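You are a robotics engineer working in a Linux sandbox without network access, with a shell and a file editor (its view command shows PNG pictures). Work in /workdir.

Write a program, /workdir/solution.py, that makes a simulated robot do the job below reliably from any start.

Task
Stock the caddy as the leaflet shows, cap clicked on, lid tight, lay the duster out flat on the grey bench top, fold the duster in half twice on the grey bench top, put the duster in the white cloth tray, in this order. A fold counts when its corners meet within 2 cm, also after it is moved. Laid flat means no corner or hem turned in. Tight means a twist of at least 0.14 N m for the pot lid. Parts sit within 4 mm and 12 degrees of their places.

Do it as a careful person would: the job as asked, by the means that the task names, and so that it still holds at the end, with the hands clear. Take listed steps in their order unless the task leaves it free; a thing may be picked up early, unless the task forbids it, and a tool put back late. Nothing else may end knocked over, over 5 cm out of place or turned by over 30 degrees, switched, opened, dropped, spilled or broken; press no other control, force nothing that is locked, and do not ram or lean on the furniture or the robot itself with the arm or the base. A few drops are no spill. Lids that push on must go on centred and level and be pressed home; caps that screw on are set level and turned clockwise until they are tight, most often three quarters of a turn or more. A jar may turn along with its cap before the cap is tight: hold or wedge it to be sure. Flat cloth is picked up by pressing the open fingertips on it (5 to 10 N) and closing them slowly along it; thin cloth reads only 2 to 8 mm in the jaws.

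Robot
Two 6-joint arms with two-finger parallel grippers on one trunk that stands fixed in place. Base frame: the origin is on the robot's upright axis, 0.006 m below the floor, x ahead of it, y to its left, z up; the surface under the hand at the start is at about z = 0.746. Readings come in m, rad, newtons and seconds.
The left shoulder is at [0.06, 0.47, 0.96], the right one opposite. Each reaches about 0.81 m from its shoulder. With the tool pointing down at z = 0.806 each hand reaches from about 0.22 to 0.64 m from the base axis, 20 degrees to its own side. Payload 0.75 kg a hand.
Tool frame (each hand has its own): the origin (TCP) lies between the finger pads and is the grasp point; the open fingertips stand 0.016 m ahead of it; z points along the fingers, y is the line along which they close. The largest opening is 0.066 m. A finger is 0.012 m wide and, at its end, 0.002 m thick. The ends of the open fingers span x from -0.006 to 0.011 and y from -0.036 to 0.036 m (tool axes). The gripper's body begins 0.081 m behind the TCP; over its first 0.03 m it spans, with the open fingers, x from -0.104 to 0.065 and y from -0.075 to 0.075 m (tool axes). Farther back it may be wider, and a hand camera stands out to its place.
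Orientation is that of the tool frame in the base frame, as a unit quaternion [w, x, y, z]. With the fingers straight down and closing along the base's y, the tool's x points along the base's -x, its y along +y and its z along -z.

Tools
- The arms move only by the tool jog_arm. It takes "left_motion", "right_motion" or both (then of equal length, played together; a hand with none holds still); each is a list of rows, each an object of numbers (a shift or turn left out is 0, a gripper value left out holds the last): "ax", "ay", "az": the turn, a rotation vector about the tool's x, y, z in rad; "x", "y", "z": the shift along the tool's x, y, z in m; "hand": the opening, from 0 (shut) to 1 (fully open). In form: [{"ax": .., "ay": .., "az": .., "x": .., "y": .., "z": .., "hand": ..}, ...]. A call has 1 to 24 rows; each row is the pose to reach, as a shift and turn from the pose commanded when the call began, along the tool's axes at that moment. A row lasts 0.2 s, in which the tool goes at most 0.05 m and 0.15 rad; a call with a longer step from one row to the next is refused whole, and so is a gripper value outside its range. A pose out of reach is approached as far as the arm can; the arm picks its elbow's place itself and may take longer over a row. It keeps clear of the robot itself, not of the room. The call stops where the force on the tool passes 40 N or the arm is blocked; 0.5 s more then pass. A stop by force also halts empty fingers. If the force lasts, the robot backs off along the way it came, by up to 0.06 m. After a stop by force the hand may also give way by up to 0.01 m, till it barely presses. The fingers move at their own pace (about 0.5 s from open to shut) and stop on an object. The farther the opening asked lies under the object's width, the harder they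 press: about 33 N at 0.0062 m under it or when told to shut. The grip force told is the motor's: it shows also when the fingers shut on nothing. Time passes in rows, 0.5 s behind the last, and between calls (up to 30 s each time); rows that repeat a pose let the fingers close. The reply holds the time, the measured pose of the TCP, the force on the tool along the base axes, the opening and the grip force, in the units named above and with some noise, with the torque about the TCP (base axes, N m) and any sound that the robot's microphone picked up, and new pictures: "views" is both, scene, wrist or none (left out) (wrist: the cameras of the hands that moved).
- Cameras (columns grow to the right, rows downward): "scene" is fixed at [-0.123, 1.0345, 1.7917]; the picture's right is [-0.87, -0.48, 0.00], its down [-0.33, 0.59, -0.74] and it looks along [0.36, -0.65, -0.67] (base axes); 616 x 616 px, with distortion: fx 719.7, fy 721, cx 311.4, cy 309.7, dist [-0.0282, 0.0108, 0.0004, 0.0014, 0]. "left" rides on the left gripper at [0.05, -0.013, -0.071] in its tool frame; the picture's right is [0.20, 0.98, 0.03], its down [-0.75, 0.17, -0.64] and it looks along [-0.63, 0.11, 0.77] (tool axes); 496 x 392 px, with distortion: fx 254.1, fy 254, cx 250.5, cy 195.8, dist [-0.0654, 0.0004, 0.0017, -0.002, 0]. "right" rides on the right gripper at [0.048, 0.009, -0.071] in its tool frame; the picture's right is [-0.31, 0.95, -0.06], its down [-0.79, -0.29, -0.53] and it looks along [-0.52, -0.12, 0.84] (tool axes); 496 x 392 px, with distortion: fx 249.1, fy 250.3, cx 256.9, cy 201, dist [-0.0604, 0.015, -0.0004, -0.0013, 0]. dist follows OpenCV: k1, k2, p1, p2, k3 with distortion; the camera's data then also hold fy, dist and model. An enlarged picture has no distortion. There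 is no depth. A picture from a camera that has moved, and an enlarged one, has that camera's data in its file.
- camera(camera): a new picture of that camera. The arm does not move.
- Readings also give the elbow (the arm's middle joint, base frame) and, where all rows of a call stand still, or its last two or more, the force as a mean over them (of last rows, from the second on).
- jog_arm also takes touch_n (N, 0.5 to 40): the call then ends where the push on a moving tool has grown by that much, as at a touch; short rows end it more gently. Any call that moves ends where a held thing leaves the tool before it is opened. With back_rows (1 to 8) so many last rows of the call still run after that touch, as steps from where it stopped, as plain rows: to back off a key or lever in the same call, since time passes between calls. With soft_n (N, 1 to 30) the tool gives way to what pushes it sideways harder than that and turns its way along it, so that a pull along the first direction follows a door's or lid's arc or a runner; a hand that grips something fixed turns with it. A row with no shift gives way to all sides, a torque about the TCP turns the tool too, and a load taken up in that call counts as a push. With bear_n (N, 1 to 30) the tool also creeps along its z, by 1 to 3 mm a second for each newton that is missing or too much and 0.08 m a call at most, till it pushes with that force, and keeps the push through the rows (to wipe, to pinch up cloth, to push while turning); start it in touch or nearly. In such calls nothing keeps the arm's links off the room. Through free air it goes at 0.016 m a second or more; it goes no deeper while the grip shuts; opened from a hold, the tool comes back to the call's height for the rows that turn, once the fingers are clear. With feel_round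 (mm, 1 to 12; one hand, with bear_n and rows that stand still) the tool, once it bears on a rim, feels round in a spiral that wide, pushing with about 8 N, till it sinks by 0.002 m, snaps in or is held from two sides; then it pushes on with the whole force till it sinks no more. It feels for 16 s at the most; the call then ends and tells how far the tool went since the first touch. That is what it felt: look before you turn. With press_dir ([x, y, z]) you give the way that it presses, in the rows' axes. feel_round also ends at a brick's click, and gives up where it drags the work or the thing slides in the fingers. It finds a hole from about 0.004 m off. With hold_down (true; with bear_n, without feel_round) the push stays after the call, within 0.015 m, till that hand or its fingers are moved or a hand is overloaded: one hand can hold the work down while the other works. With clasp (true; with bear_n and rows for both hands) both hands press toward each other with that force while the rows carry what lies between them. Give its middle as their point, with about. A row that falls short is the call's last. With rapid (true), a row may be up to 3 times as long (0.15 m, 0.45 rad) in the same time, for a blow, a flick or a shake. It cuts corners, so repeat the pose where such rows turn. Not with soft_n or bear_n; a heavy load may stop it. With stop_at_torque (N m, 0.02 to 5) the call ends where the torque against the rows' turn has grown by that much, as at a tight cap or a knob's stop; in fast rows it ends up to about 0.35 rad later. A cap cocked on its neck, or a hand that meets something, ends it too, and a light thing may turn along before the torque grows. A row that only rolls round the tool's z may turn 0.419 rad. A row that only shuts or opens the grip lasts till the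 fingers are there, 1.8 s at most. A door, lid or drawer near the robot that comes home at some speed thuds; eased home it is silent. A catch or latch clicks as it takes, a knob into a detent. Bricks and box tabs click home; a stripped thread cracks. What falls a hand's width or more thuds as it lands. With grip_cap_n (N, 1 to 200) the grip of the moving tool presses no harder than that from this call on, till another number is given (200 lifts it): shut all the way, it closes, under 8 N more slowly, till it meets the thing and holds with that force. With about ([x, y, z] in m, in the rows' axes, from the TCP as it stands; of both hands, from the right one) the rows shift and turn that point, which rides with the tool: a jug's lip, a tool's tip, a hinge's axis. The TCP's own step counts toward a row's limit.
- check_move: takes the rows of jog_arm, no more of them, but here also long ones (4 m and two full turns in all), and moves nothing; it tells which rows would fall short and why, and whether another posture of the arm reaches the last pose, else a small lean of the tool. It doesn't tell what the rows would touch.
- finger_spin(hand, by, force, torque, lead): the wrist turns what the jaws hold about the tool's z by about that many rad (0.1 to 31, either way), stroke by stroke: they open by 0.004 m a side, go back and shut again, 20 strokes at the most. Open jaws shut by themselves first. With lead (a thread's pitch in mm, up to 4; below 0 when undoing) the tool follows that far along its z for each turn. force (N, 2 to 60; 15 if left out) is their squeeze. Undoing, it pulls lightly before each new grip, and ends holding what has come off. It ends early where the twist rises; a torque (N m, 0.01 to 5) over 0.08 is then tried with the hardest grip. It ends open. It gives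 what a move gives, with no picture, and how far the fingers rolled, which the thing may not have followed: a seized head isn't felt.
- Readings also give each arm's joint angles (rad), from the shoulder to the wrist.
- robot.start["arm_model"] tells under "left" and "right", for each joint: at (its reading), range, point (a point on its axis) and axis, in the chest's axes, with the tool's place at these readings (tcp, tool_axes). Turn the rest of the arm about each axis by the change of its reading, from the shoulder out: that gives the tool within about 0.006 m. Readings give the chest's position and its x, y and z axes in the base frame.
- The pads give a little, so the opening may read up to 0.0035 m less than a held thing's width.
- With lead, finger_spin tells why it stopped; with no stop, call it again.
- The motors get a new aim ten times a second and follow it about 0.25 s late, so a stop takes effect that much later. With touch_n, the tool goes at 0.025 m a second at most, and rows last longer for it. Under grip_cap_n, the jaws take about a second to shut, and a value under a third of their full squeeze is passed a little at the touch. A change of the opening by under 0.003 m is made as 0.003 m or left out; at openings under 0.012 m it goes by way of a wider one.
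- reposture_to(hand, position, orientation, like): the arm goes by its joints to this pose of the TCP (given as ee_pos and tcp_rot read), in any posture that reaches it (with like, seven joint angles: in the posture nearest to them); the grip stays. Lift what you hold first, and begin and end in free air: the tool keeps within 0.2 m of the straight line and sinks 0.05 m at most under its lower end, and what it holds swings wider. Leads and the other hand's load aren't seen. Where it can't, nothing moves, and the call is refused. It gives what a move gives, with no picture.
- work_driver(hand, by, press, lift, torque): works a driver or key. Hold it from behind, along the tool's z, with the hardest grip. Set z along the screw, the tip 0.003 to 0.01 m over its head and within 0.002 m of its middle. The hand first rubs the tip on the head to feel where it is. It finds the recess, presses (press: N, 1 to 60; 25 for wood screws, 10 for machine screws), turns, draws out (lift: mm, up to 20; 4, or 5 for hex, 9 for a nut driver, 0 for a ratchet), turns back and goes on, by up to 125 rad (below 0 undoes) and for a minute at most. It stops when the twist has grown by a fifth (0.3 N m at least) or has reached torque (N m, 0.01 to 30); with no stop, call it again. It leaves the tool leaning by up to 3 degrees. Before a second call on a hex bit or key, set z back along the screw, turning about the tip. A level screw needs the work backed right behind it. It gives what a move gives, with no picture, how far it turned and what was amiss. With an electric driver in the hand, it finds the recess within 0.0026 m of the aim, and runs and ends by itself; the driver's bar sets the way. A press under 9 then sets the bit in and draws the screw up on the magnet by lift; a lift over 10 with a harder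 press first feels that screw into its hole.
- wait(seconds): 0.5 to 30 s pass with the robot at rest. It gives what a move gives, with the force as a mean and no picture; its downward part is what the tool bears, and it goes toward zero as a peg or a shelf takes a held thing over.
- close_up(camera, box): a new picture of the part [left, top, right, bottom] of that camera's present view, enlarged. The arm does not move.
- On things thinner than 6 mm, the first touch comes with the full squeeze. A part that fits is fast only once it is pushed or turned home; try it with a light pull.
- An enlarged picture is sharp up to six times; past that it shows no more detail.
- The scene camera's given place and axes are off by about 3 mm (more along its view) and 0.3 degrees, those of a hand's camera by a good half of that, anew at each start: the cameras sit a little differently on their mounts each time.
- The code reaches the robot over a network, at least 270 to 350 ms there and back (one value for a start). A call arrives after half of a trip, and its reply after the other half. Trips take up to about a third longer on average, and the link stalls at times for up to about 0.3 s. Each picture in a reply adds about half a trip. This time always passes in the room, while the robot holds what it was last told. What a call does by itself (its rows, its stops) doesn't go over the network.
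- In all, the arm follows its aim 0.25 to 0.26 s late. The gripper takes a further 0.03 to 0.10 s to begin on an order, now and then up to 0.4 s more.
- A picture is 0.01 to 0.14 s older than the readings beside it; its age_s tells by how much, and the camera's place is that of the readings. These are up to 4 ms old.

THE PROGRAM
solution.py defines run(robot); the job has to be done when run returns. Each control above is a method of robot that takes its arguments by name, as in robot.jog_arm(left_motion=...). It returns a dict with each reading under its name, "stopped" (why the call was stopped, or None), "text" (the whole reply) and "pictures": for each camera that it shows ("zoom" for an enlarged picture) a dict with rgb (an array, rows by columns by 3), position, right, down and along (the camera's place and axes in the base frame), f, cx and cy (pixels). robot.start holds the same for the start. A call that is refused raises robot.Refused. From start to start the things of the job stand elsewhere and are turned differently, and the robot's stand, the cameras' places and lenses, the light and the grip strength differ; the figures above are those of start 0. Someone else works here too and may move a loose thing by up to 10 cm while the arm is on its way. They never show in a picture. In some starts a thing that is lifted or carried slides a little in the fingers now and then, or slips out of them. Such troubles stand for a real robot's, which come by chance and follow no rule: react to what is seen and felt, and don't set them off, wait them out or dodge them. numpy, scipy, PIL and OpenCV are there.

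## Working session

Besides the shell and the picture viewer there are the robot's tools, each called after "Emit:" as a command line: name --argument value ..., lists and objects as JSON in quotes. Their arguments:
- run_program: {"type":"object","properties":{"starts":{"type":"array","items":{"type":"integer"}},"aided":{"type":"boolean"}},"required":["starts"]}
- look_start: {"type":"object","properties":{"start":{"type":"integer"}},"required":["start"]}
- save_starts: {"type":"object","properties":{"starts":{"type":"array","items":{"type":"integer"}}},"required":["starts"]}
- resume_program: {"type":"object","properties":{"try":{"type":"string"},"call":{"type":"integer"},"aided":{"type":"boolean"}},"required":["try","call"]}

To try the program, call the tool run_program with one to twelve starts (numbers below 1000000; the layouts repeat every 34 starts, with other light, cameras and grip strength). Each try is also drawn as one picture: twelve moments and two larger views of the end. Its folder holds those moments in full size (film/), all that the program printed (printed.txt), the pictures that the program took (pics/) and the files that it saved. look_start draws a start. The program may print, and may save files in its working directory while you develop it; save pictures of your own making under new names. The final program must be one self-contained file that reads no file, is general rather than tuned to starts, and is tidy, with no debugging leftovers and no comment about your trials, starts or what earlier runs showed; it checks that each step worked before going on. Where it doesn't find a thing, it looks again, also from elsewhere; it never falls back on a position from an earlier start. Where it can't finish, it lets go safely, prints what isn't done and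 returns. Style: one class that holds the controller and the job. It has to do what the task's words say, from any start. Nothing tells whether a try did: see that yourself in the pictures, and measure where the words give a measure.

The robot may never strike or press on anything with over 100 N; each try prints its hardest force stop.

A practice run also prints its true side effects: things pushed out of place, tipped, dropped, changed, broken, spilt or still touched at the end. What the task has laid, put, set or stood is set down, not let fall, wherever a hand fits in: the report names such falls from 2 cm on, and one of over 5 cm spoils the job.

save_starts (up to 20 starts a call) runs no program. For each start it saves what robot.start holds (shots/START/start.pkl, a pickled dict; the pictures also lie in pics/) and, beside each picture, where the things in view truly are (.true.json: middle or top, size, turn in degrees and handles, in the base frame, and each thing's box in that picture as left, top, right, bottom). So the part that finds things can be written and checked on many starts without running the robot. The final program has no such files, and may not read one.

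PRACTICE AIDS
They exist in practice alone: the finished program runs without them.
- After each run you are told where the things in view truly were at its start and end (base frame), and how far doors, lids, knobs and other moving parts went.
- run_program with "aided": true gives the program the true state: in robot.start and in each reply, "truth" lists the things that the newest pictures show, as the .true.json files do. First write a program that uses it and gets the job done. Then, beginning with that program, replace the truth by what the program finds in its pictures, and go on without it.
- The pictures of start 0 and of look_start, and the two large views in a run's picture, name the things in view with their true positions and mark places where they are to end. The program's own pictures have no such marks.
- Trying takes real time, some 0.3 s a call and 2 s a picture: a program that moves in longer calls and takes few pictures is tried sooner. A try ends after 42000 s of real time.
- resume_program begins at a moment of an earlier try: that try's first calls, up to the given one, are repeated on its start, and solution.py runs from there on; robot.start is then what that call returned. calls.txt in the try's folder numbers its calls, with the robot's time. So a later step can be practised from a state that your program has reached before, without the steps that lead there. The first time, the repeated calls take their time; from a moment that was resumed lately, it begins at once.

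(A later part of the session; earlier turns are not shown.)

Emit:
run_program --starts '[4]' --aided true

```text
start 4: the program ran to its end; ended at 133 s after 45 calls; force stops 0; side effects: none; picture: runs/004_start4/film.png
truly, at the start (base frame, m): care caddy middle [0.42, 0.346, 0.75], turned -98.0 degrees; spray can middle [0.458, 0.158, 0.786], turned 100.0 degrees; grease pot middle [0.426, 0.496, 0.761], turned -93.0 degrees; oil bottle middle [0.536, 0.153, 0.785], turned 35.0 degrees; wire brush middle [0.4, -0.329, 0.748], turned -107.0 degrees; brass rod middle [0.36, -0.314, 0.751], turned -141.0 degrees; polishing stone middle [0.315, -0.296, 0.747], turned -141.0 degrees; can cap middle [0.326, 0.132, 0.748], turned 38.0 degrees; pot lid middle [0.397, 0.11, 0.741], turned 143.0 degrees; duster middle [0.501, -0.015, 0.751], its own corners [[0.401, 0.016, 0.736], [0.42, -0.087, 0.751], [0.599, 0.005, 0.736], [0.515, 0.12, 0.736]], 36% lying open; grey bench top top [0.583, -0.006, 0.735], turned -87.0 degrees; white cloth tray top [0.61, -0.355, 0.739], turned -97.0 degrees; tool rest middle [0.352, -0.37, 0.741], turned -141.0 degrees
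truly, at the end (base frame, m): care caddy middle [0.42, 0.346, 0.75], turned -98.0 degrees; spray can middle [0.458, 0.158, 0.786], turned 100.0 degrees; grease pot middle [0.426, 0.496, 0.761], turned -93.0 degrees; oil bottle middle [0.536, 0.153, 0.785], turned 35.0 degrees; wire brush middle [0.4, -0.329, 0.748], turned -107.0 degrees; brass rod middle [0.36, -0.314, 0.751], turned -141.0 degrees; polishing stone middle [0.315, -0.296, 0.747], turned -141.0 degrees; can cap middle [0.326, 0.132, 0.748], turned 38.0 degrees; pot lid middle [0.397, 0.11, 0.741], turned 143.0 degrees; duster middle [0.501, -0.015, 0.751], its own corners [[0.401, 0.016, 0.736], [0.42, -0.087, 0.751], [0.599, 0.005, 0.736], [0.515, 0.12, 0.736]], 36% lying open; grey bench top top [0.583, -0.006, 0.735], turned -87.0 degrees; white cloth tray top [0.61, -0.355, 0.739], turned -97.0 degrees; leaflet middle [0.74, 0.35, 0.868], turned -93.0 degrees; tool rest middle [0.352, -0.37, 0.741], turned -141.0 degrees
.8 0.2 0.5] [3.0, -2.5, 0.7]
10 31.4 2.0 None [-2.7  2.3 -0.3] [ 0.1 -0.  -0.5] [-2.6, 1.7, -1.1]
11 33.8 1.7 None [-0.9 -1.4 -2.6] [-0.5  0.1  0.7] [-4.1, -1.3, -1.8]
12 37.0 1.9 None [-0.8 -0.4  1. ] [-0.2  0.  -0.5] [-6.0, 3.8, -1.6]
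13 42.1 2.8 None [ 3.3  0.9 -2.2] [ 0.5  0.7 -0. ] [4.7, -1.4, 0.7]
14 45.6 2.3 None [-4.9 -1.6  3.4] [-0.2 -0.8  0.1] [-5.0, 0.5, -2.9]
15 47.5 1.3 None [ 1.3  0.7 -0.9] [-0.3  0.1  0.1] [-5.3, -1.3, -1.2]
16 49.5 1.3 None [ 5.   0.3 -1.6] [-0.1 -0.1 -0.3] [4.2, -1.8, 1.5]
17 52.7 1.8 None [-3.1 -0.4  1.4] [ 0.8 -0.1  0.2] [3.0, -2.9, 1.7]
18 55.9 2.0 None [-2.7  2.2 -0.8] [-0.4  0.   0.3] [-2.8, 3.5, -2.6]
19 57.5 1.1 None [ 3.9 -2.6 -6.2] [ 1.1  1.2 -0. ] [0.4, -0.2, -1.7]
20 61.0 2.1 None [ 2.8 -0.9  5. ] [-0.9 -0.8  0.1] [2.9, -2.7, -0.1]
21 65.5 2.8 None [-1.   0.6 -2.3] [ 0.4  0.5 -0.8] [2.5, -1.4, 0.4]
22 67.7 1.5 None [-3.2  1.   6. ] [-0.6 -0.5  0.3] [-4.5, 1.3, -0.8]
23 72.0 2.6 None [ 1.2 -2.1 -0.3] [-0.1 -0.4  0.1] [-5.7, 0.5, -2.2]
24 73.6 1.2 None [ 3.8  1.9 -5.6] [-0.1  1.1  0.5] [6.0, -1.2, 0.9]
25 75.6 1.5 None [-1.5 -1.   2.2] [ 0.1 -0.4 -0. ] [5.4, -1.3, 2.2]
26 80.3 3.2 None [ 0.3 -0.4  0.3] [-0.2 -0.2 -0.8] [5.6, 0.0, -0.5]
27 82.3 1.7 None [-1.8  2.   2.1] [-0.2 -0.6  0.1] [-5.1, 1.6, -1.5]
28 84.7 1.7 None [ 2.4 -1.  -7.1] [0.9 1.1 0.7] [7.2, -3.9, 0.7]
29 88.5 2.6 None [-3.9  0.5  4.6] [-0.4 -1.  -0.2] [-4.4, -2.0, -1.4]
30 94.0 3.6 None [1.1 2.1 0.7] [ 0.1 -0.1 -0.2] [-3.4, 2.1, -1.3]
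31 96.0 1.6 None [ 2.4 -0.5 -3. ] [0.  0.4 0.2] [3.1, 0.0, 0.1]
32 97.6 1.3 None [ 0.2 -0.9  3.6] [-0.  -0.1 -0.6] [2.7, -0.6, 2.0]
33 101.5 2.7 None [-3.1  2.1 -1.5] [-0.2 -0.   0.8] [-4.6, 1.3, -3.0]
34 105.5 2.9 None [ 4.2 -1.  -2.9] [ 0.3  0.6 -0.5] [5.5, -1.7, 1.6]
35 107.4 1.7 None [-1.2 -0.7  2.4] [-0.1 -0.3  0.7] [4.2, -1.2, 1.9]
36 109.4 1.7 None [-5.7 -0.5  0.3] [ 0.1 -0.4 -0.4] [-4.6, -0.8, -1.5]
37 111.0 1.4 None [ 4.4 -0.1 -7.7] [-0.3  1.3 -0.2] [1.0, -0.7, -2.7]
38 113.2 1.8 None [ 3.4 -0.1  9.8] [ 0.1 -1.2  0.8] [2.1, -1.9, 2.2]
39 115.7 2.1 None [-3.   0.5  0. ] [ 0.1 -0.3 -1.1] [-5.3, 1.5, -1.5]
40 117.7 1.5 None [ 3.7  1.2 -7.3] [0.1 0.8 0.7] [5.7, 0.7, -0.2]
41 121.3 2.3 None [-3.9 -1.8  7.7] [-0.4 -0.6  0.2] [-8.5, 0.0, -2.3]
42 126.6 3.2 None [-1.  -0.  -0.9] [ 0.2 -0.1 -0.7] [-6.4, 3.6, -2.6]
43 128.2 1.1 None [ 1.6 -0.6 -3.8] [0.8 1.1 0.1] [4.8, -1.3, -0.2]
44 130.5 1.6 None [ 0.2 -0.9  1.2] [-0.3 -0.9  0.5] [2.9, -3.6, 0.8]
45 132.9 1.5 None [-3.2  0.3  0.8] [-0.2 -0.2  0. ] [-6.7, -0.4, -1.2]
```

```bash
cd /workdir; head -50 runs/004_start4/printed.txt; ls runs/004_start4; python3 tmp/mont.py tmp/a.png 3 0 $(ls runs/004_start4/pics/*left.png | head -6)
```

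```text
time: 2.2
left_ee_pos: [0.4214, 0.3589, 0.9433]
left_tcp_rot: [-0.075, 0.016, 0.997, -0.022]
left_wrist_force: [0.8, 0.2, 2.2]
left_moment: [0.08, 0.08, 0.01]
left_grip_width: 0.0659
left_grasp_force: 0.1
left_joint angles: [0.257, 0.213, 0.0, 1.696, 0.08, 1.367, 0.204]
left_elbow: [0.1782, 0.439, 1.2409]
right_ee_pos: [0.3295, -0.1254, 1.0559]
right_tcp_rot: [-0.005, -0.003, 1.0, -0.006]
right_wrist_force: [-0.3, -0.6, -0.8]
right_moment: [0.05, -0.04, -0.02]
right_grip_width: 0.0659
right_grasp_force: 0.0
right_joint angles: [0.908, 0.286, 0.0, 1.204, 0.0, 1.67, 0.902]
right_elbow: [0.147, -0.3578, 1.2309]
left joints allow a turn about the tool's z of: [3.142, -2.793]
chest position: [0.0, -0.0001, 0.96]
chest axes: [[1.0, 0.0, 0.0], [0.0, 1.0, 0.0], [0.0, 0.0, 1.0]]
1 2.2 1.6 None [ 0.4 -1.1  4.4] [-0.5 -0.4  0.2] [0.8, 0.2, 2.2]
time: 4.8
left_ee_pos: [0.2538, 0.2334, 0.9624]
left_tcp_rot: [0.247, -0.264, 0.926, 0.106]
left_wrist_force: [-1.2, 3.3, -0.8]
left_moment: [-0.11, 0.05, -0.02]
left_grip_width: 0.0659
left_grasp_force: 0.1
left_joint angles: [1.211, -0.028, 0.0, 2.04, -0.527, 1.351, 1.941]
left_elbow: [0.0781, 0.4221, 1.262]
right_ee_pos: [0.3295, -0.1254, 1.0559]
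right_tcp_rot: [-0.005, -0.003, 1.0, -0.006]
right_wrist_force: [0.2, 0.2, -0.1]
right_moment: [0.05, -0.05, 0.01]
right_grip_width: 0.0659
right_grasp_force: 0.1
right_joint angles: [0.908, 0.286, 0.0, 1.204, 0.0, 1.67, 0.902]
right_elbow: [0.147, -0.3578, 1.2309]
left joints allow a turn about the tool's z of: [4.887, -1.047]
chest position: [0.0, -0.0001, 0.96]
chest axes: [[1.0, 0.0, 0.0], [0.0, 1.0, 0.0], [0.0, 0.0, 1.0]]
2 4.8 1.7 None [-2.   4.2 -4. ] [ 0.1  0.3 -0.5] [-1.2, 3.3, -0.8]
3 7.8 2.0 None [-0.8 -3.7  0.6] [-0.2  0.   0.4] [-6.5, 4.1, -0.5]
4 10.8 2.1 None [ 2.7 -0.4 -4.6] [ 0.7  0.8 -0.7] [4.8, -3.2, 0.3]
5 12.4 1.2 None [1.5 1.8 1.2] [-0.5 -0.5  0.7] [4.0, -0.1, 0.3]
6 18.0 3.5 None [-6.   1.2  1.2] [-0.2  0.6  0.3] [-3.1, 1.1, -1.9]
7 22.1 2.7 None [ 0.4 -2.5  0. ] [ 0.2 -0.6 -0.8] [-5.1, 1.3, -1.7]
8 24.1 1.4 None [ 1.4 -0.9  5.1] [-0.6 -0.2  0.1] [-0.2, -0.9, 1.6]
9 28.1 2.5 None [ 0.1 -0.5 -3.8] [0.8 0.2 0.5] [3.0, -2.5, 0.7]
10 31.4 2.0 None [-2.7  2.3 -0.3] [ 0.1 -0.  -0.5] [-2.6, 1.7, -1.1]
calls.txt
film
film.png
log.pkl
pics
printed.txt
solution.py
```

View /workdir/tmp/a.png

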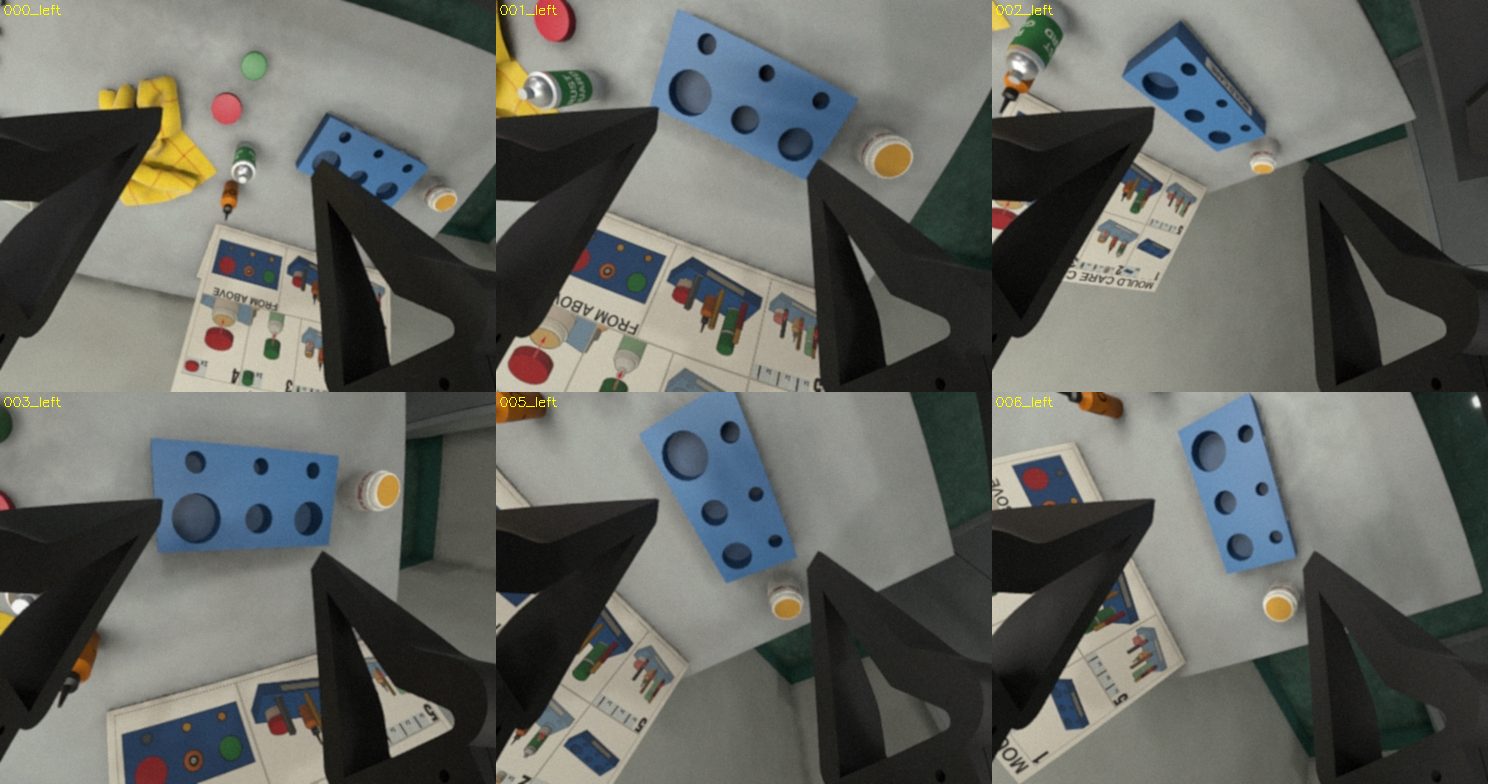

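```bash
cd /workdir; cat > dev/vis0.py <<'E'
from base import *
import json
def load(f):
    p=json.load(open(f[:-4]+'.json'));p={k:(np.array(v) if isinstance(v,list) else v) for k,v in p.items()};p['rgb']=cv2.imread(f)[...,::-1].copy();return p
def orth(T):
    U,_,V=np.linalg.svd(T[:3,:3]);return pose(U@V,T[:3,3])
def project(p,P,T=None):
    T=orth(campose(p)) if T is None else T
    Q=(np.asarray(P)-T[:3,3])@T[:3,:3];x=Q[...,0]/Q[...,2];y=Q[...,1]/Q[...,2]
    if 'dist' in p:
        k1,k2,p1,p2,k3=p['dist'];r=x*x+y*y;g=1+r*(k1+r*(k2+r*k3))
        x,y=x*g+2*p1*x*y+p2*(r+2*x*x),y*g+p1*(r+2*y*y)+2*p2*x*y
    return np.stack([p['f']*x+p['cx'],p.get('fy',p['f'])*y+p['cy']],-1)
def rays(p,uv,T=None):
    T=orth(campose(p)) if T is None else T
    K=np.array([[p['f'],0,p['cx']],[0,p.get('fy',p['f']),p['cy']],[0,0,1]])
    q=cv2.undistortPoints(np.asarray(uv,float).reshape(-1,1,2),K,np.array(p.get('dist',np.zeros(5)),float)).reshape(-1,2)
    return np.c_[q,np.ones(len(q))]@T[:3,:3].T
def onplane(p,uv,z,T=None):
    T=orth(campose(p)) if T is None else T
    d=rays(p,uv,T);return T[:3,3]+d*((z-T[2,3])/d[:,2:])
def samp(im,uv): return cv2.remap(im,uv[...,0].astype(np.float32),uv[...,1].astype(np.float32),cv2.INTER_LINEAR,borderMode=cv2.BORDER_REPLICATE)
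E
cat > tmp/cad.py <<'E'
import sys; sys.path.insert(0,'/workdir/dev')
from vis0 import *
p=load('runs/003_start3/pics/007_zoom.png')
s=616/500
cor=np.array([[690-500,113],[863-500,147],[735-500,418],[541-500,376]])*s
im=p['rgb'].astype(np.float32);g=cv2.GaussianBlur(im,(0,0),0.8)
def edge(P,N,r=4):
    t=np.arange(-r,r+.01,.25);pr=samp(g,P[:,None]+t[None,:,None]*N[:,None]);d=np.linalg.norm(pr[:,4:]-pr[:,:-4],axis=-1);t=t[2:-2]
    w=np.clip(d-0.6*d.max(1,keepdims=True),0,None);return P+N*((w*t).sum(1)/w.sum(1))[:,None]
L=[]
for i in range(4):
    a,b=cor[i],cor[(i+1)%4];P=a+np.linspace(.05,.95,60)[:,None]*(b-a);n=unit([(b-a)[1],-(b-a)[0]])
    E=edge(P,np.tile(n,(60,1)));vx,vy,x,y=cv2.fitLine(E.astype(np.float32),cv2.DIST_HUBER,0,.01,.01).ravel();L.append(np.cross([x,y,1],[x+vx,y+vy,1]))
C=np.array([np.cross(L[i-1],L[i]) for i in range(4)]);C=C[:,:2]/C[:,2:];print(C)
M=np.array([[95,48],[95,-48],[-95,-48],[-95,48.]])
H=cv2.getPerspectiveTransform(M.astype(np.float32),C.astype(np.float32))
ap=lambda H,P:cv2.perspectiveTransform(np.asarray(P,float).reshape(-1,1,2),H).reshape(-1,2)
for (u,v,r) in [(718,170,23),(672,254,15),(625,341,19),(808,187,9),(766,273,8),(722,361,8.5)]:
    c=ap(np.linalg.inv(H),[[(u-500)*s,v*s]])[0]
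    for it in range(4):
        a=np.linspace(0,2*np.pi,90,endpoint=False);D=np.c_[np.cos(a),np.sin(a)];P=ap(H,c+r*D);N=ap(H,c+(r+1)*D)-P;N/=np.linalg.norm(N,axis=1)[:,None]
        E=ap(np.linalg.inv(H),edge(P,N,3));x=np.linalg.lstsq(np.c_[2*E,np.ones(90)],(E**2).sum(1),rcond=None)[0];c=x[:2];r=np.sqrt(x[2]+c@c)
    print(np.round(c,2),round(r,2),np.std(np.linalg.norm(E-c,axis=1)).round(2))
K=np.array([[p['f'],0,p['cx']],[0,p['f'],p['cy']],[0,0,1]])
ok,r_,t_=cv2.solvePnP(np.c_[M/1000,np.full(4,.03)],C.astype(float),K,None,flags=cv2.SOLVEPNP_IPPE);r_,t_=cv2.solvePnPRefineLM(np.c_[M/1000,np.full(4,.03)],C.astype(float),K,None,r_,t_)
T=np.linalg.inv(pose(rv(r_.ravel()),t_.ravel()));W=orth(campose(p))@np.linalg.inv(T);print(W[:3,3],np.degrees(logr(W[:3,:3])))
o=cv2.resize(p['rgb'][...,::-1],None,fx=2,fy=2,interpolation=cv2.INTER_CUBIC);o=np.clip((o/255.)**.6*255,0,255).astype(np.uint8)
a=np.linspace(0,2*np.pi,60)
for z,col in((0.004,(0,255,255)),(0.008,(0,0,255))):
  for c,r in (((58,18),23.2),((-62,18),18.8),((-4,18),15.2)):
    for q in project(p,np.c_[c[0]+r*np.cos(a),c[1]+r*np.sin(a),np.full(60,z*1000)]/1000,T): cv2.circle(o,tuple(np.round(q*2+.5).astype(int)),0,col,-1)
cv2.imwrite('tmp/a.png',o[200:1150,50:1100])
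E
python3 tmp/cad.py
```

```text
[[233.44354453 138.80636346]
 [446.50791833 179.73749953]
 [287.3834639  515.30422649]
 [ 48.35075538 462.45562653]]
[58.03 18.02] 22.97 0.09
[-4.96 18.03] 14.82 0.06
[-64.01  18.03] 18.32 0.07
[ 58.1  -30.95] 9.33 0.04
[ -4.93 -30.94] 7.85 0.03
[-63.96 -30.95] 8.36 0.03
[0.61122971 0.15691806 0.65415504] [  25.75029829 -160.45795364   60.36525507]
```

View /workdir/tmp/a.png

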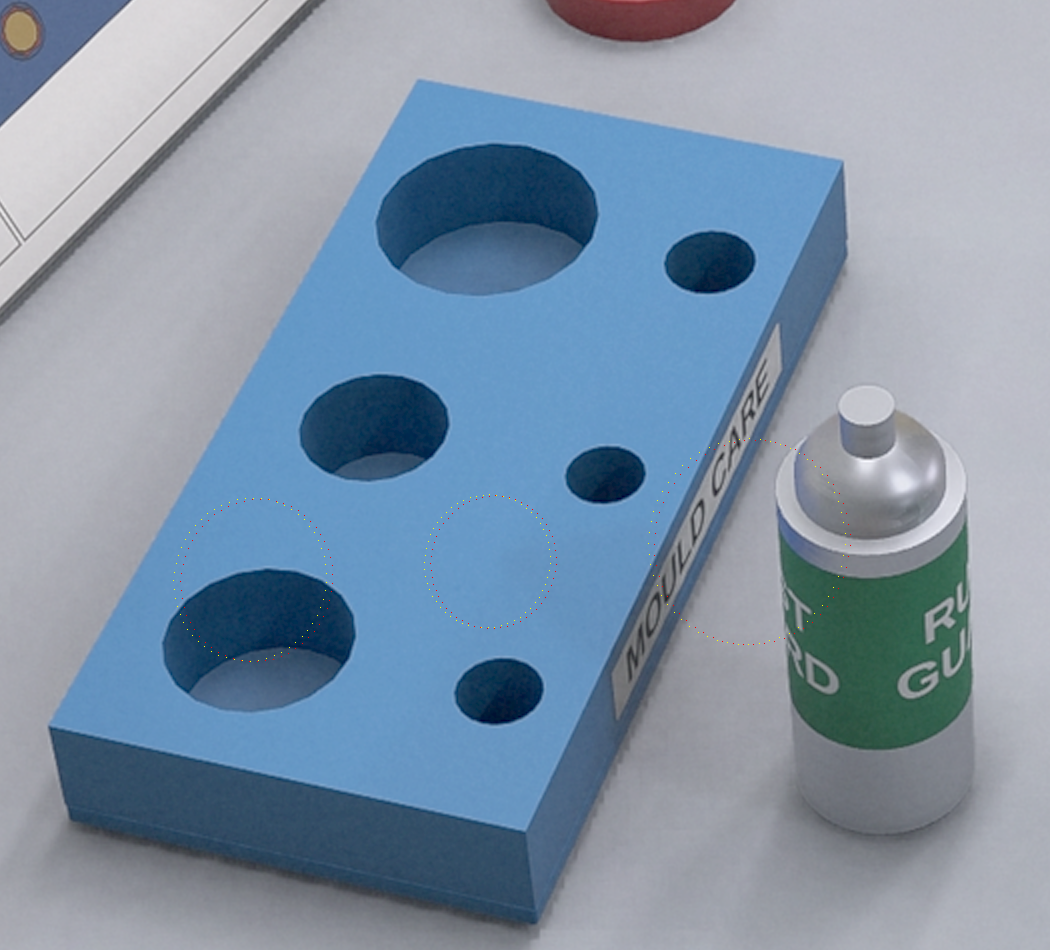

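```bash
cd /workdir; cat > tmp/pnp.py <<'E'
import sys; sys.path.insert(0,'/workdir/dev')
from vis0 import *
sys.path.insert(0,'tmp');from mont import mont
HO=np.array([[58,18,23],[-5,18,14.85],[-64,18,18.35],[58,-31,9.35],[-5,-31,7.85],[-64,-31,8.35]])/1000
P=[];Q=[];TG=[]
for x,y,r in HO:
    a=np.linspace(0,2*np.pi,int(r*2500),endpoint=False);D=np.c_[np.cos(a),np.sin(a),0*a];P.append([x,y,.03]+r*D);Q.append(D)
M=np.array([[95,48,30],[95,-48,30],[-95,-48,30],[-95,48.,30]])/1000
for i in range(4):
    a,b=M[i],M[(i+1)%4];n=int(np.linalg.norm(b-a)*300);P.append(a+np.linspace(.04,.96,n)[:,None]*(b-a));Q.append(np.tile(unit(np.cross(b-a,UP)),(n,1)))
P=np.vstack(P);Q=np.vstack(Q);TG=np.cross(Q,UP)
def fit(p,T):
    im=p['rgb'].astype(np.float32);f=cv2.GaussianBlur(im[...,2]-im[...,0],(0,0),.7);dark=cv2.dilate(((im.max(2)<60)&(f<6)).astype(np.uint8),np.ones((7,7))).astype(np.float32)
    dark=cv2.morphologyEx(dark,cv2.MORPH_OPEN,np.ones((15,15)))
    m=(f>35).astype(np.float32)
    best=None
    for roll in np.radians([-8,-4,0,4,8]):
      for sc in (-.02,0,.02):
        T1=T@pose(rv([0,0,roll]),[0,0,sc])
        t=np.zeros_like(m);cv2.fillConvexPoly(t,project(p,M,T1).astype(np.int32),1)
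        for x,y,r in HO:
            a=np.linspace(0,6.28,20);cv2.fillConvexPoly(t,project(p,np.c_[x+r*np.cos(a),y+r*np.sin(a),0*a+.03],T1).astype(np.int32),-1)
        s=cv2.matchTemplate(np.pad(m-.4*(1-dark),50),t,cv2.TM_CCORR);_,v,_,l=cv2.minMaxLoc(s)
        if best is None or v>best[0]: best=(v,T1,np.array(l)-50)
    _,T,sh=best;u=project(p,[0,0,.03],T);d=rays(p,[u+sh,u],T);T=pose(rv(np.cross(unit(d[0]),unit(d[1])))@T[:3,:3],T[:3,3])
    for r in (7,5,4,3,3,3):
        u=project(p,P,T);tg=project(p,P+TG*1e-4,T)-u;N=np.c_[tg[:,1],-tg[:,0]];N/=np.linalg.norm(N,axis=1)[:,None];N*=np.sign(((project(p,P+Q*1e-4,T)-u)*N).sum(1))[:,None]
        t=np.arange(-r,r+.01,.25);pr=samp(f,u[:,None]+t[None,:,None]*N[:,None]);d=pr[:,4:]-pr[:,:-4];t=t[2:-2]
        w=np.clip(d-0.6*d.max(1,keepdims=True),1e-9,None);E=u+N*((w*t).sum(1)/w.sum(1))[:,None]
        ok=(d.max(1)>6)&(samp(dark,u[None])[0]<.5)&(u>4).all(1)&(u<[492,388]).all(1)
        for it in range(4):
            res=lambda x:((project(p,P+Q*x[6],T@pose(rv(x[:3]),x[3:6]))-E)*N).sum(1)[ok]
            r0=res(np.zeros(7));J=np.array([(res(e*1e-6)-r0)/1e-6 for e in np.eye(7)]).T;W=1/(1+(r0/(r/6))**2)
            Hs=J.T@(J*W[:,None]);x=-np.linalg.solve(Hs+np.eye(7)*10,J.T@(W*r0));T=T@pose(rv(x[:3]),x[3:6])
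    o=p['rgb'][...,::-1].copy()
    for q in project(p,P,T)[ok]: o[int(round(q[1])),int(round(q[0]))]=(0,255,255)
    return T,np.median(abs(r0)),ok.mean(),o,np.linalg.inv(np.linalg.inv(Hs)[:6,:6])
if __name__=='__main__':
    log=pickle.load(open(sys.argv[1]+'/log.pkl','rb'))
    c=[t for t in log[0][2]['truth'] if t['name']=='care caddy'][0];W=pose(rv(UP*np.radians(c['yaw'])),c['centre'][:2]+[c['foot_top_z'][0]])
    out=[];ims=[]
    for n,k,r,_ in log:
        p=r.get('pictures',{}).get('left')
        if p is None: continue
        T0=orth(campose(p));T,e,fr,o,Hs=fit(p,np.linalg.inv(W)@T0);T=W@T
        tool=pose(quat(r['left_tcp_rot']),r['left_ee_pos']);tt=T@np.linalg.inv(T0)@tool
        if len(out)<16: print(round(e,2),round(fr,2),'dp',np.round((tt-tool)[:3,3]*1000,1),'rot base',np.round(np.degrees(logr(tt[:3,:3]@tool[:3,:3].T)),1),'tool',np.round(np.degrees(logr(tool[:3,:3].T@tt[:3,:3])),1))
        out.append(dict(q=r['left_joint angles'],T0=T0,T=T,e=e,fr=fr,tool=tool,H=Hs));ims.append(o)
    pickle.dump((out,log[0][2]['arm_model']),open(sys.argv[1]+'/pnp.pkl','wb'))
    print(np.round([o['e'] for o in out],2))
E
python3 tmp/pnp.py runs/004_start4
```

```text
0.44 0.73 dp [-5.3  6.3  4.5] rot base [-1.6  4.  -2.3] tool [1.6 4.  2.3]
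0.28 0.98 dp [-2.9 -0.   6.5] rot base [-4.3  2.  -0.5] tool [4.2 1.9 1. ]
0.36 1.0 dp [-6.6 11.2 -3.7] rot base [0.9 4.8 1.1] tool [-3.3  3.7  1. ]
0.23 0.95 dp [-4.3  4.8  3.7] rot base [-3.6  4.8 -0.1] tool [4.4 2.6 3.2]
0.25 0.97 dp [-3.9 -1.2  3.4] rot base [-3.   3.2 -0.7] tool [0.2 4.3 0.9]
0.34 0.99 dp [ 3.7 -4.2  6.3] rot base [-3.   1.  -1.6] tool [1.3 3.2 0.9]
0.32 0.85 dp [ 0.3 -0.6  4. ] rot base [-3.9  3.  -1.1] tool [ 0.5 -4.8  1.2]
0.42 1.0 dp [-6.3  1.2  7.9] rot base [-4.5  1.6 -3.2] tool [3.8 1.1 4. ]
0.3 0.98 dp [-7.1  5.9  0.4] rot base [-1.7  4.7  0.2] tool [1.1 4.8 1.2]
0.31 0.95 dp [-3.   6.9 -1.4] rot base [-1.8  3.2  0.8] tool [ 3.  -1.9 -1.2]
0.29 0.97 dp [-6.3  2.6  0.6] rot base [-2.1  3.4 -0.9] tool [3.  2.6 1. ]
0.38 1.0 dp [ 5.3 -0.1  9.7] rot base [-4.7 -2.5 -0.2] tool [ 1.6 -4.7  1.8]
0.34 0.83 dp [-2.4  7.1  1.1] rot base [-4.1  5.  -0.1] tool [ 2.6 -5.1  2.9]
0.26 0.95 dp [-3.4 -1.7  4.3] rot base [-3.5  2.9 -1.1] tool [0.4 4.5 1.1]
0.35 1.0 dp [-2.8 -0.5  4.5] rot base [-4.6  1.2 -1. ] tool [ 4.  -2.4  1.3]
0.31 0.98 dp [2.1 2.2 9.7] rot base [-4.9 -1.6 -1.4] tool [ 1.  -4.6  2.5]
[0.44 0.28 0.36 0.23 0.25 0.34 0.32 0.42 0.3  0.31 0.29 0.38 0.34 0.26
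 0.35 0.31 0.45 0.3  0.35 0.45 0.28 0.34 0.26 0.31 0.34 0.32 0.34 0.32
 0.32 0.25 0.25 0.39 0.38 0.38 0.4  0.36 0.34 0.39 0.33 0.31 0.31 0.33
 0.31 0.28 0.31 0.28]
```

```bash
cd /workdir; cat > tmp/kin.py <<'E'
import sys; sys.path.insert(0,'/workdir/dev')
from vis0 import *
from scipy.optimize import least_squares
np.set_printoptions(suppress=True,linewidth=200,precision=2)
out,am=pickle.load(open(sys.argv[1]+'/pnp.pkl','rb'));m=am['left'];I=[0,1,3,4,5,6]
AT=np.array(m['at'])[I];PT=np.array(m['point'])[I]+[0,0,.96];AX=np.array(m['axis'])[I];T00=orth(pose(np.array(m['tool_axes']).T,np.array(m['tcp'])+[0,0,.96]))
def fk(q,geo=None,full=False):
    T=np.eye(4);L=[]
    for i in range(6):
        L.append((T[:3,:3]@PT[i]+T[:3,3],T[:3,:3]@AX[i]))
        if geo is not None:
            R=rv(geo[i,:3]);T=T@pose(R,PT[i]-R@PT[i]+geo[i,3:])
        R=rv(unit(AX[i])*(q[i]-AT[i]));T=T@pose(R,PT[i]-R@PT[i])
    return (T@T00,L) if full else T@T00
Q=np.array([np.array(o['q'])[I] for o in out])
print('fk vs reading mm',np.abs([(fk(q)-o['tool'])[:3,3]*1000 for q,o in zip(Q,out)]).max(0))
def grav(q):
    T,L=fk(q,full=True);ms=[(1,(L[1][0]+L[2][0])/2,.8),(2,(L[2][0]+L[4][0])/2,.8),(4,L[5][0],.9)]
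    return np.array([sum(np.cross(c-L[j][0],[0,0,-9.81*mm])@L[j][1] for k,c,mm in ms if k>=j) for j in range(6)])
G=np.array([grav(q) for q in Q]);S=np.sign(np.diff(Q,axis=0,prepend=Q[:1]))
def model(x,i):
    q=Q[i];o=out[i]
    dq=x['off']+x['sag']*G[i]+x['back']*S[i]+x['gs']*np.tanh(G[i]/.05)+x['sin']*np.sin(q-AT)+x['cos']*(np.cos(q-AT)-1)
    T=fk(q+dq,x['geo'].reshape(6,6)*[1,1,1,.3,.3,.3])@np.linalg.inv(fk(q))@o['tool']
    T[:3,:3]=rv(x['rb'])@T[:3,:3]@rv(x['rt'])
    return pose(rv(x['w'][:3]),x['w'][3:]+[.42,.35,.76]-rv(x['w'][:3])@[.42,.35,.76])@T@np.linalg.inv(o['tool'])@o['T0']@pose(rv(x['cam'][:3]),x['cam'][3:])
SZ=dict(off=6,sag=6,back=6,gs=6,sin=6,cos=6,geo=36,w=6,cam=6,rb=3,rt=3)
SG=dict(off=.05,sag=.02,back=.01,gs=.02,sin=.03,cos=.03,geo=.02,w=np.array([1e-4,1e-4,.005,5e-4,5e-4,5e-4]),cam=np.array([.003]*3+[.002]*3),rb=.05,rt=.05)
LL=[np.linalg.cholesky(o['H']).T for o in out]
def run(keys):
    def un(v):
        x={k:np.zeros(n) for k,n in SZ.items()};j=0
        for k in keys: x[k]=v[j:j+SZ[k]]*SG[k];j+=SZ[k]
        return x
    def err(x):
        E=[np.linalg.inv(o['T'])@model(x,i) for i,o in enumerate(out)];return np.array([np.r_[logr(e[:3,:3]),e[:3,3]] for e in E])
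    f=lambda v:np.r_[np.concatenate([l@e for l,e in zip(LL,err(un(v)))])/2,v]
    s=least_squares(f,np.zeros(sum(SZ[k] for k in keys)),max_nfev=6);x=un(s.x);e=err(x)
    print(keys,'cost',round(s.cost),'rot',np.degrees(e[:,:3].std(0)),'mm',e[:,3:].std(0)*1000)
    for k in keys: print('    ',k,np.degrees(x[k]) if k not in('w','cam') else x[k]*[57,57,57,1e3,1e3,1e3])
if __name__=='__main__':
  b=['w','cam','off']
  for ex in ([],['sag'],['sag','back'],['sag','gs'],['sag','rt'],['sag','sin','cos'],['sag','geo'],['sag','gs','back','sin','cos','geo']): run(b+ex)
E
python3 tmp/kin.py runs/004_start4
```

```text
fk vs reading mm [0.43 0.67 0.63]
['w', 'cam', 'off'] cost 735 rot [0.38 0.37 0.53] mm [2.66 2.15 1.28]
     w [-0.    0.   -0.62  2.13 -0.42 -1.14]
     cam [-0.27  0.09  0.13  0.47 -1.53 -2.  ]
     off [-1.98 -0.5  -0.11  4.33  1.71 -3.21]
['w', 'cam', 'off', 'sag'] cost 720 rot [0.39 0.35 0.51] mm [2.46 2.19 1.29]
     w [-0.    0.   -0.67  2.11 -0.39  0.08]
     cam [-0.31  0.04  0.09  0.86 -2.36 -1.25]
     off [-1.98 -0.2  -0.18  4.32  1.75 -3.16]
     sag [-0.   -0.03 -0.01  0.21  0.06  0.  ]
['w', 'cam', 'off', 'sag', 'back'] cost 574 rot [0.36 0.36 0.4 ] mm [2.52 2.14 1.29]
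     w [-0.    0.   -0.75  1.85 -0.27 -0.07]
     cam [-0.31  0.09  0.13  0.41 -2.37 -1.07]
     off [-2.   -0.2  -0.05  4.33  1.82 -3.13]
     sag [-0.   -0.03 -0.07  0.07  0.16  0.  ]
     back [-0.02 -0.05 -0.06 -0.06 -0.04 -0.33]
['w', 'cam', 'off', 'sag', 'gs'] cost 719 rot [0.38 0.35 0.5 ] mm [2.42 2.18 1.28]
     w [-0.    0.   -0.67  2.12 -0.39  0.12]
     cam [-0.32  0.03  0.09  0.88 -2.44 -1.29]
     off [-1.98 -0.15 -0.2   4.32  1.76 -3.16]
     sag [ 0.   -0.03  0.    0.29  0.06  0.  ]
     gs [ 0.   -0.03 -0.03 -0.02 -0.    0.  ]
['w', 'cam', 'off', 'sag', 'rt'] cost 717 rot [0.39 0.35 0.5 ] mm [2.46 2.18 1.29]
     w [-0.    0.   -0.67  2.09 -0.39  0.04]
     cam [ 0.02  0.01  0.01  0.89 -1.88 -1.26]
     off [-1.98 -0.19 -0.21  4.32  1.76 -0.27]
     sag [-0.   -0.04 -0.01  0.2   0.05  0.  ]
     rt [-0.17 -0.31  2.91]
['w', 'cam', 'off', 'sag', 'sin', 'cos'] cost 654 rot [0.37 0.43 0.42] mm [2.81 2.17 1.35]
     w [-0.    0.   -0.72  0.99  0.02  0.18]
     cam [-0.24  0.06  0.1   0.77 -1.47 -1.63]
     off [-2.25  0.87 -1.35  4.38  1.55 -3.42]
     sag [ 0.   -0.17  0.32 -0.12 -0.25  0.  ]
     sin [-0.47  0.59 -0.32 -0.28 -0.25 -0.34]
     cos [ 0.07  1.43 -0.5   0.52  0.68 -0.19]
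['w', 'cam', 'off', 'sag', 'geo'] cost 646 rot [0.34 0.37 0.42] mm [2.11 2.03 1.21]
     w [-0.    0.   -0.06  0.05  0.02  0.01]
     cam [-0.29  0.09  0.13  0.53 -2.06 -2.16]
     off [-0.95 -0.38 -1.46  3.52  1.34 -2.45]
     sag [-0.   -0.01  0.49  0.31 -0.43  0.  ]
     geo [ 0.23  0.14  0.15  1.33  0.5   0.3  -0.04 -0.05  0.15 -0.81  0.93  0.3  -0.25 -0.06 -0.14 -0.12  0.05 -0.58 -0.55  0.3   0.21  0.09 -0.21 -0.   -0.16  0.55 -0.41  0.46  0.05 -0.35  0.3   0.26 -0.39
  0.65 -0.18  0.75]
['w', 'cam', 'off', 'sag', 'gs', 'back', 'sin', 'cos', 'geo'] cost 459 rot [0.33 0.32 0.38] mm [2.3  1.97 1.32]
     w [ 0.    0.   -0.08  0.07  0.02  0.01]
     cam [-0.35  0.17  0.19 -0.31 -2.51 -1.88]
     off [-1.06 -2.03 -1.4   3.48  1.75 -2.65]
     sag [0.   0.3  0.35 0.03 0.26 0.  ]
     gs [ 0.   -0.33 -0.22 -0.07  0.    0.  ]
     back [-0.02 -0.05 -0.08 -0.08 -0.05 -0.36]
     sin [ 0.08 -0.21  1.16  0.05  0.37  0.14]
     cos [ 0.55 -0.04 -0.38  1.43 -0.58  0.03]
     geo [ 0.49  0.46  0.17  1.98  0.54  0.18 -0.4  -0.02  0.17 -0.41  0.19  0.19 -0.24 -0.06 -0.1  -0.58  0.41 -1.1  -0.69  0.14 -0.36 -0.3   0.06 -0.36 -0.13  0.62  0.16  0.1   0.52  1.05  0.29  0.22 -0.43
  0.45  0.05  0.08]
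```

```bash
cd /workdir; cat >> dev/base.py <<'E'
SIDE=dict(left=-1,right=1)
def rz(a): c,s=np.cos(a),np.sin(a);return np.array([[c,-s,0],[s,c,0],[0,0,1]])
def ry(a): c,s=np.cos(a),np.sin(a);return np.array([[c,0,s],[0,1,0],[-s,0,c]])
L1,L2,L3,OF=0.30585,0.3,0.1997,0.19595
def fk(h,q):
    s=SIDE[h];A=rz(s*q[0]);B=A@ry(q[1]+q[2]);R=B@rz(s*q[3])@ry(q[4])@rz(s*q[5])
    return pose(R,np.array([.06,-.47*s,.96])+L1*(A@ry(q[1]+OF))[:,2]+L2*B[:,2]+L3*R[:,2])
def ik(h,T):
    s=SIDE[h];w=T[:3,3]-L3*T[:3,2]-[.06,-.47*s,.96];d=np.linalg.norm(w);az=np.arctan2(w[1],w[0])
    b=np.arccos(np.clip((d*d-L1*L1-L2*L2)/(2*L1*L2),-1,1));a=np.arctan2(np.hypot(*w[:2]),w[2])-np.arctan2(L2*np.sin(b),L1+L2*np.cos(b))
    M=(rz(az)@ry(a+b)).T@T[:3,:3]
    return np.array([s*az,a-OF,b+OF,s*np.arctan2(M[1,2],M[0,2]),np.arccos(np.clip(M[2,2],-1,1)),s*np.arctan2(M[2,1],-M[2,0])])
JI=[0,1,3,4,5,6]
def rowT(r): return pose(rv([r.get(k,0) for k in('ax','ay','az')]),[r.get(k,0) for k in 'xyz'])
np.set_printoptions(suppress=True,linewidth=200,precision=2)
E
cat > tmp/lag.py <<'E'
import sys; sys.path.insert(0,'/workdir/dev')
from vis0 import *
E=[]
for i in range(34):
    am=pickle.load(open(f'shots/{i}/start.pkl','rb'))['arm_model']
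    for h in am:
        m=am[h];T=fk(h,np.array(m['at'])[JI]);P=np.array(m['point']);E.append(np.r_[(T[:3,3]-m['tcp']-[0,0,.96])*1000,np.linalg.norm(P[3]-P[1])*1e3,np.linalg.norm(P[5]-P[3])*1e3,np.linalg.norm(P[5]-m['tcp'])*1e3,logr(T[:3,:3]@np.array(m['tool_axes']))*1000])
print(np.mean(E,0),np.std(E,0))
log=pickle.load(open('runs/004_start4/log.pkl','rb'))
r=log[0][2];q0=np.array(r['left_joint angles'])[JI];C=pose(DOWN,np.array(r['left_ee_pos'])+[.002,-.002,.005])
for n,k,r,_ in log[1:30]:
    C=C@rowT(k['left_motion'][-1]);q=np.array(r['left_joint angles'])[JI];print(np.round((q-ik('left',C))*1000),np.round((q-q0)*1000));q0=q
E
python3 tmp/lag.py
```

```text
[ -0.07   0.01   0.05 305.86 300.   199.75   0.     0.81  -0.  ] [0.03 0.03 0.04 0.02 0.03 0.04 0.08 0.07 0.8 ]
[-3. -7.  7. -0.  5. -1.] [-647.  -71.  486.   75. -298. -697.]
[  2. -18.  28.   9.  -8.  -8.] [ 954. -241.  344. -607.  -16. 1737.]
[  1.  -7.  30.   9. -10.   4.] [ -602.   681.  -879.   263.   471. -1677.]
[ -0.  20.   5.   3.   7. -16.] [-178. -571.  668.  241. -565.  874.]
[-7. 19. -3. -2.  6. -9.] [-393. -300.  260.  365.  -84. -475.]
[-8. -1. 18.  8.  5. -7.] [  245.   317.  -548.  -410.   319. -2476.]
[ -0.  -1.  20.  -2.  -3. -11.] [ -21.  133. -335.  129.  421. 1968.]
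[ -2. -13.   9.  15.   3. -15.] [ 564. -119.  571. -405. -480.  885.]
[ 3.  5.  5.  4.  9. -0.] [ -285.  -467.   553.   -35.  -557. -2033.]
[  1.  -6.  19.   3.   2. -11.] [   7.  181. -262.  187.  295. 1340.]
[-4.  1. 22. -7. -7. -0.] [ -944.   377.  -335.   644.   349. -1696.]
[ -0. -10.  37.  12. -14.   1.] [ 982.  405. -639. -784.  292.   -5.]
[ -9.  19.  -0.  10.  12. -16.] [-204. -564.  782.  353. -604. 2508.]
[ 1. -2. 17.  2.  3. -3.] [ -237.     6.  -230.    54.   317. -1840.]
[-4.  8. 10. -3.  4. -3.] [-456.  199. -222.  246.  196. -799.]
[-14.  18.  -3.  11.   0. -20.] [ 590. -381.  274. -377. -176.  801.]
[ -6.   3.  -0.   9.   9. -12.] [ 555. -276.  451. -222. -283. 1963.]
[-4. -8. 22. 10. -3. -0.] [   -7.   513.  -632.   -82.   504. -1263.]
[-0. 27.  4. -3. 14.  1.] [-394.  -59.  -14.  252.  -45. -163.]
[ -9.  12.   4.  14.   3. -12.] [ 258.  -24.  529. -393. -662. -975.]
[ -6.  19.   4.   1.  12. -17.] [-279.  -74. -219.  489.  337. 1766.]
[ -6.  -7.  20.   9.   7. -15.] [  16.  161.   -5.   -2. -152.  752.]
[-2. -2. 22.  2. -5. -8.] [ -220.   269.  -585.    28.   545. -2218.]
[-12.  27.  -1.   8.   9.  -9.] [  76. -103.  316.  -61. -307. -199.]
[-10.  18.  -2.  10.  11.  -8.] [  84. -370.  288. -101. -182. -356.]
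[ -7.  18.  -1.   2.  16. -15.] [-371.  -98.  255.  506.  -97. 1789.]
[ -5.  -8.  36.   7. -14. -14.] [  352.   737. -1012.  -300.   685.   529.]
[-5. 26.  5.  9.  3. -4.] [ 136.  -81.  270. -203. -199. -759.]
[-4. -2. 18. -8.  1. -6.] [ -785.  -387.   391.   546.  -282. -2507.]
```

```bash
cd /workdir; cat > solution.py <<'E'
import sys; sys.path.insert(0,'/workdir/dev')
from vis0 import *
def run(robot):
    b=Bot(robot)
    tr={t['name']:t for t in robot.start['truth']}
    c=np.array(tr['care caddy']['centre']);W=rv(UP*np.radians(tr['care caddy']['yaw']))
    cor=c+np.array([[x,y,.015] for x in(-.095,.095) for y in(-.048,.048)])@W.T
    rng=np.random.default_rng(0)
    try:
      for h in ('left','right'):
        S=np.array([.06,-.47*SIDE[h],.96])
        p0=robot.start['pictures'][h];C=np.linalg.inv(b.T(h))@campose(p0)
        d=C[:3,:3]@unit([0,-0.5,1])
        n=0
        while n<24:
            if h=='left':
                R=down(rng.uniform(-2.0,1.0),rng.uniform(0,0.9),rng.uniform(-3.2,3.2));dist=rng.uniform(0.25,0.45)
            else:
                R=down(rng.uniform(0,2.4),rng.uniform(0.2,1.1),rng.uniform(-3.2,3.2));dist=rng.uniform(0.3,0.6)
            p=c-R@d*dist-R@C[:3,3]
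            w=p-0.2*R[:,2]-S;q=ik(h,pose(R,p))
            if p[2]<0.92 or not 0.28<np.linalg.norm(w)<0.59 or np.linalg.norm(w[:2])<0.2 or p[0]>0.55 or abs(q[3])>1.5 or not .4<q[4]<2.1 or abs(q[5])>2.5: continue
            r=b.go(h,pose(R,p),hold=1);n+=1
            u=project(p0,cor,b.T(h)@C);lo=np.clip(u.min(0)-28,0,None);hi=np.minimum(u.max(0)+28,[495,391])
            b.call('close_up',camera=h,box=[int(v) for v in np.r_[lo,hi]])
        if h=='left':
            b.go(h,pose(down(0),[.45,.4,.95]))
            for ax in range(3):
              for sg in (1,-1):
                o=[]
                for i in range(9):
                    e=b.T(h);b.rel(h,pose(np.eye(3),np.eye(3)[ax]*.0015*sg));o.append(np.r_[(b.T(h)-e)[:3,3]*1000,b.last[h+'_wrist_force'][ax]])
                print(ax,sg);print(np.round(np.array(o).T,1))
            b.go(h,pose(down(.6),[.35,.65,1.05]))
    finally: b.save()
E
```

```text
(no output)
```

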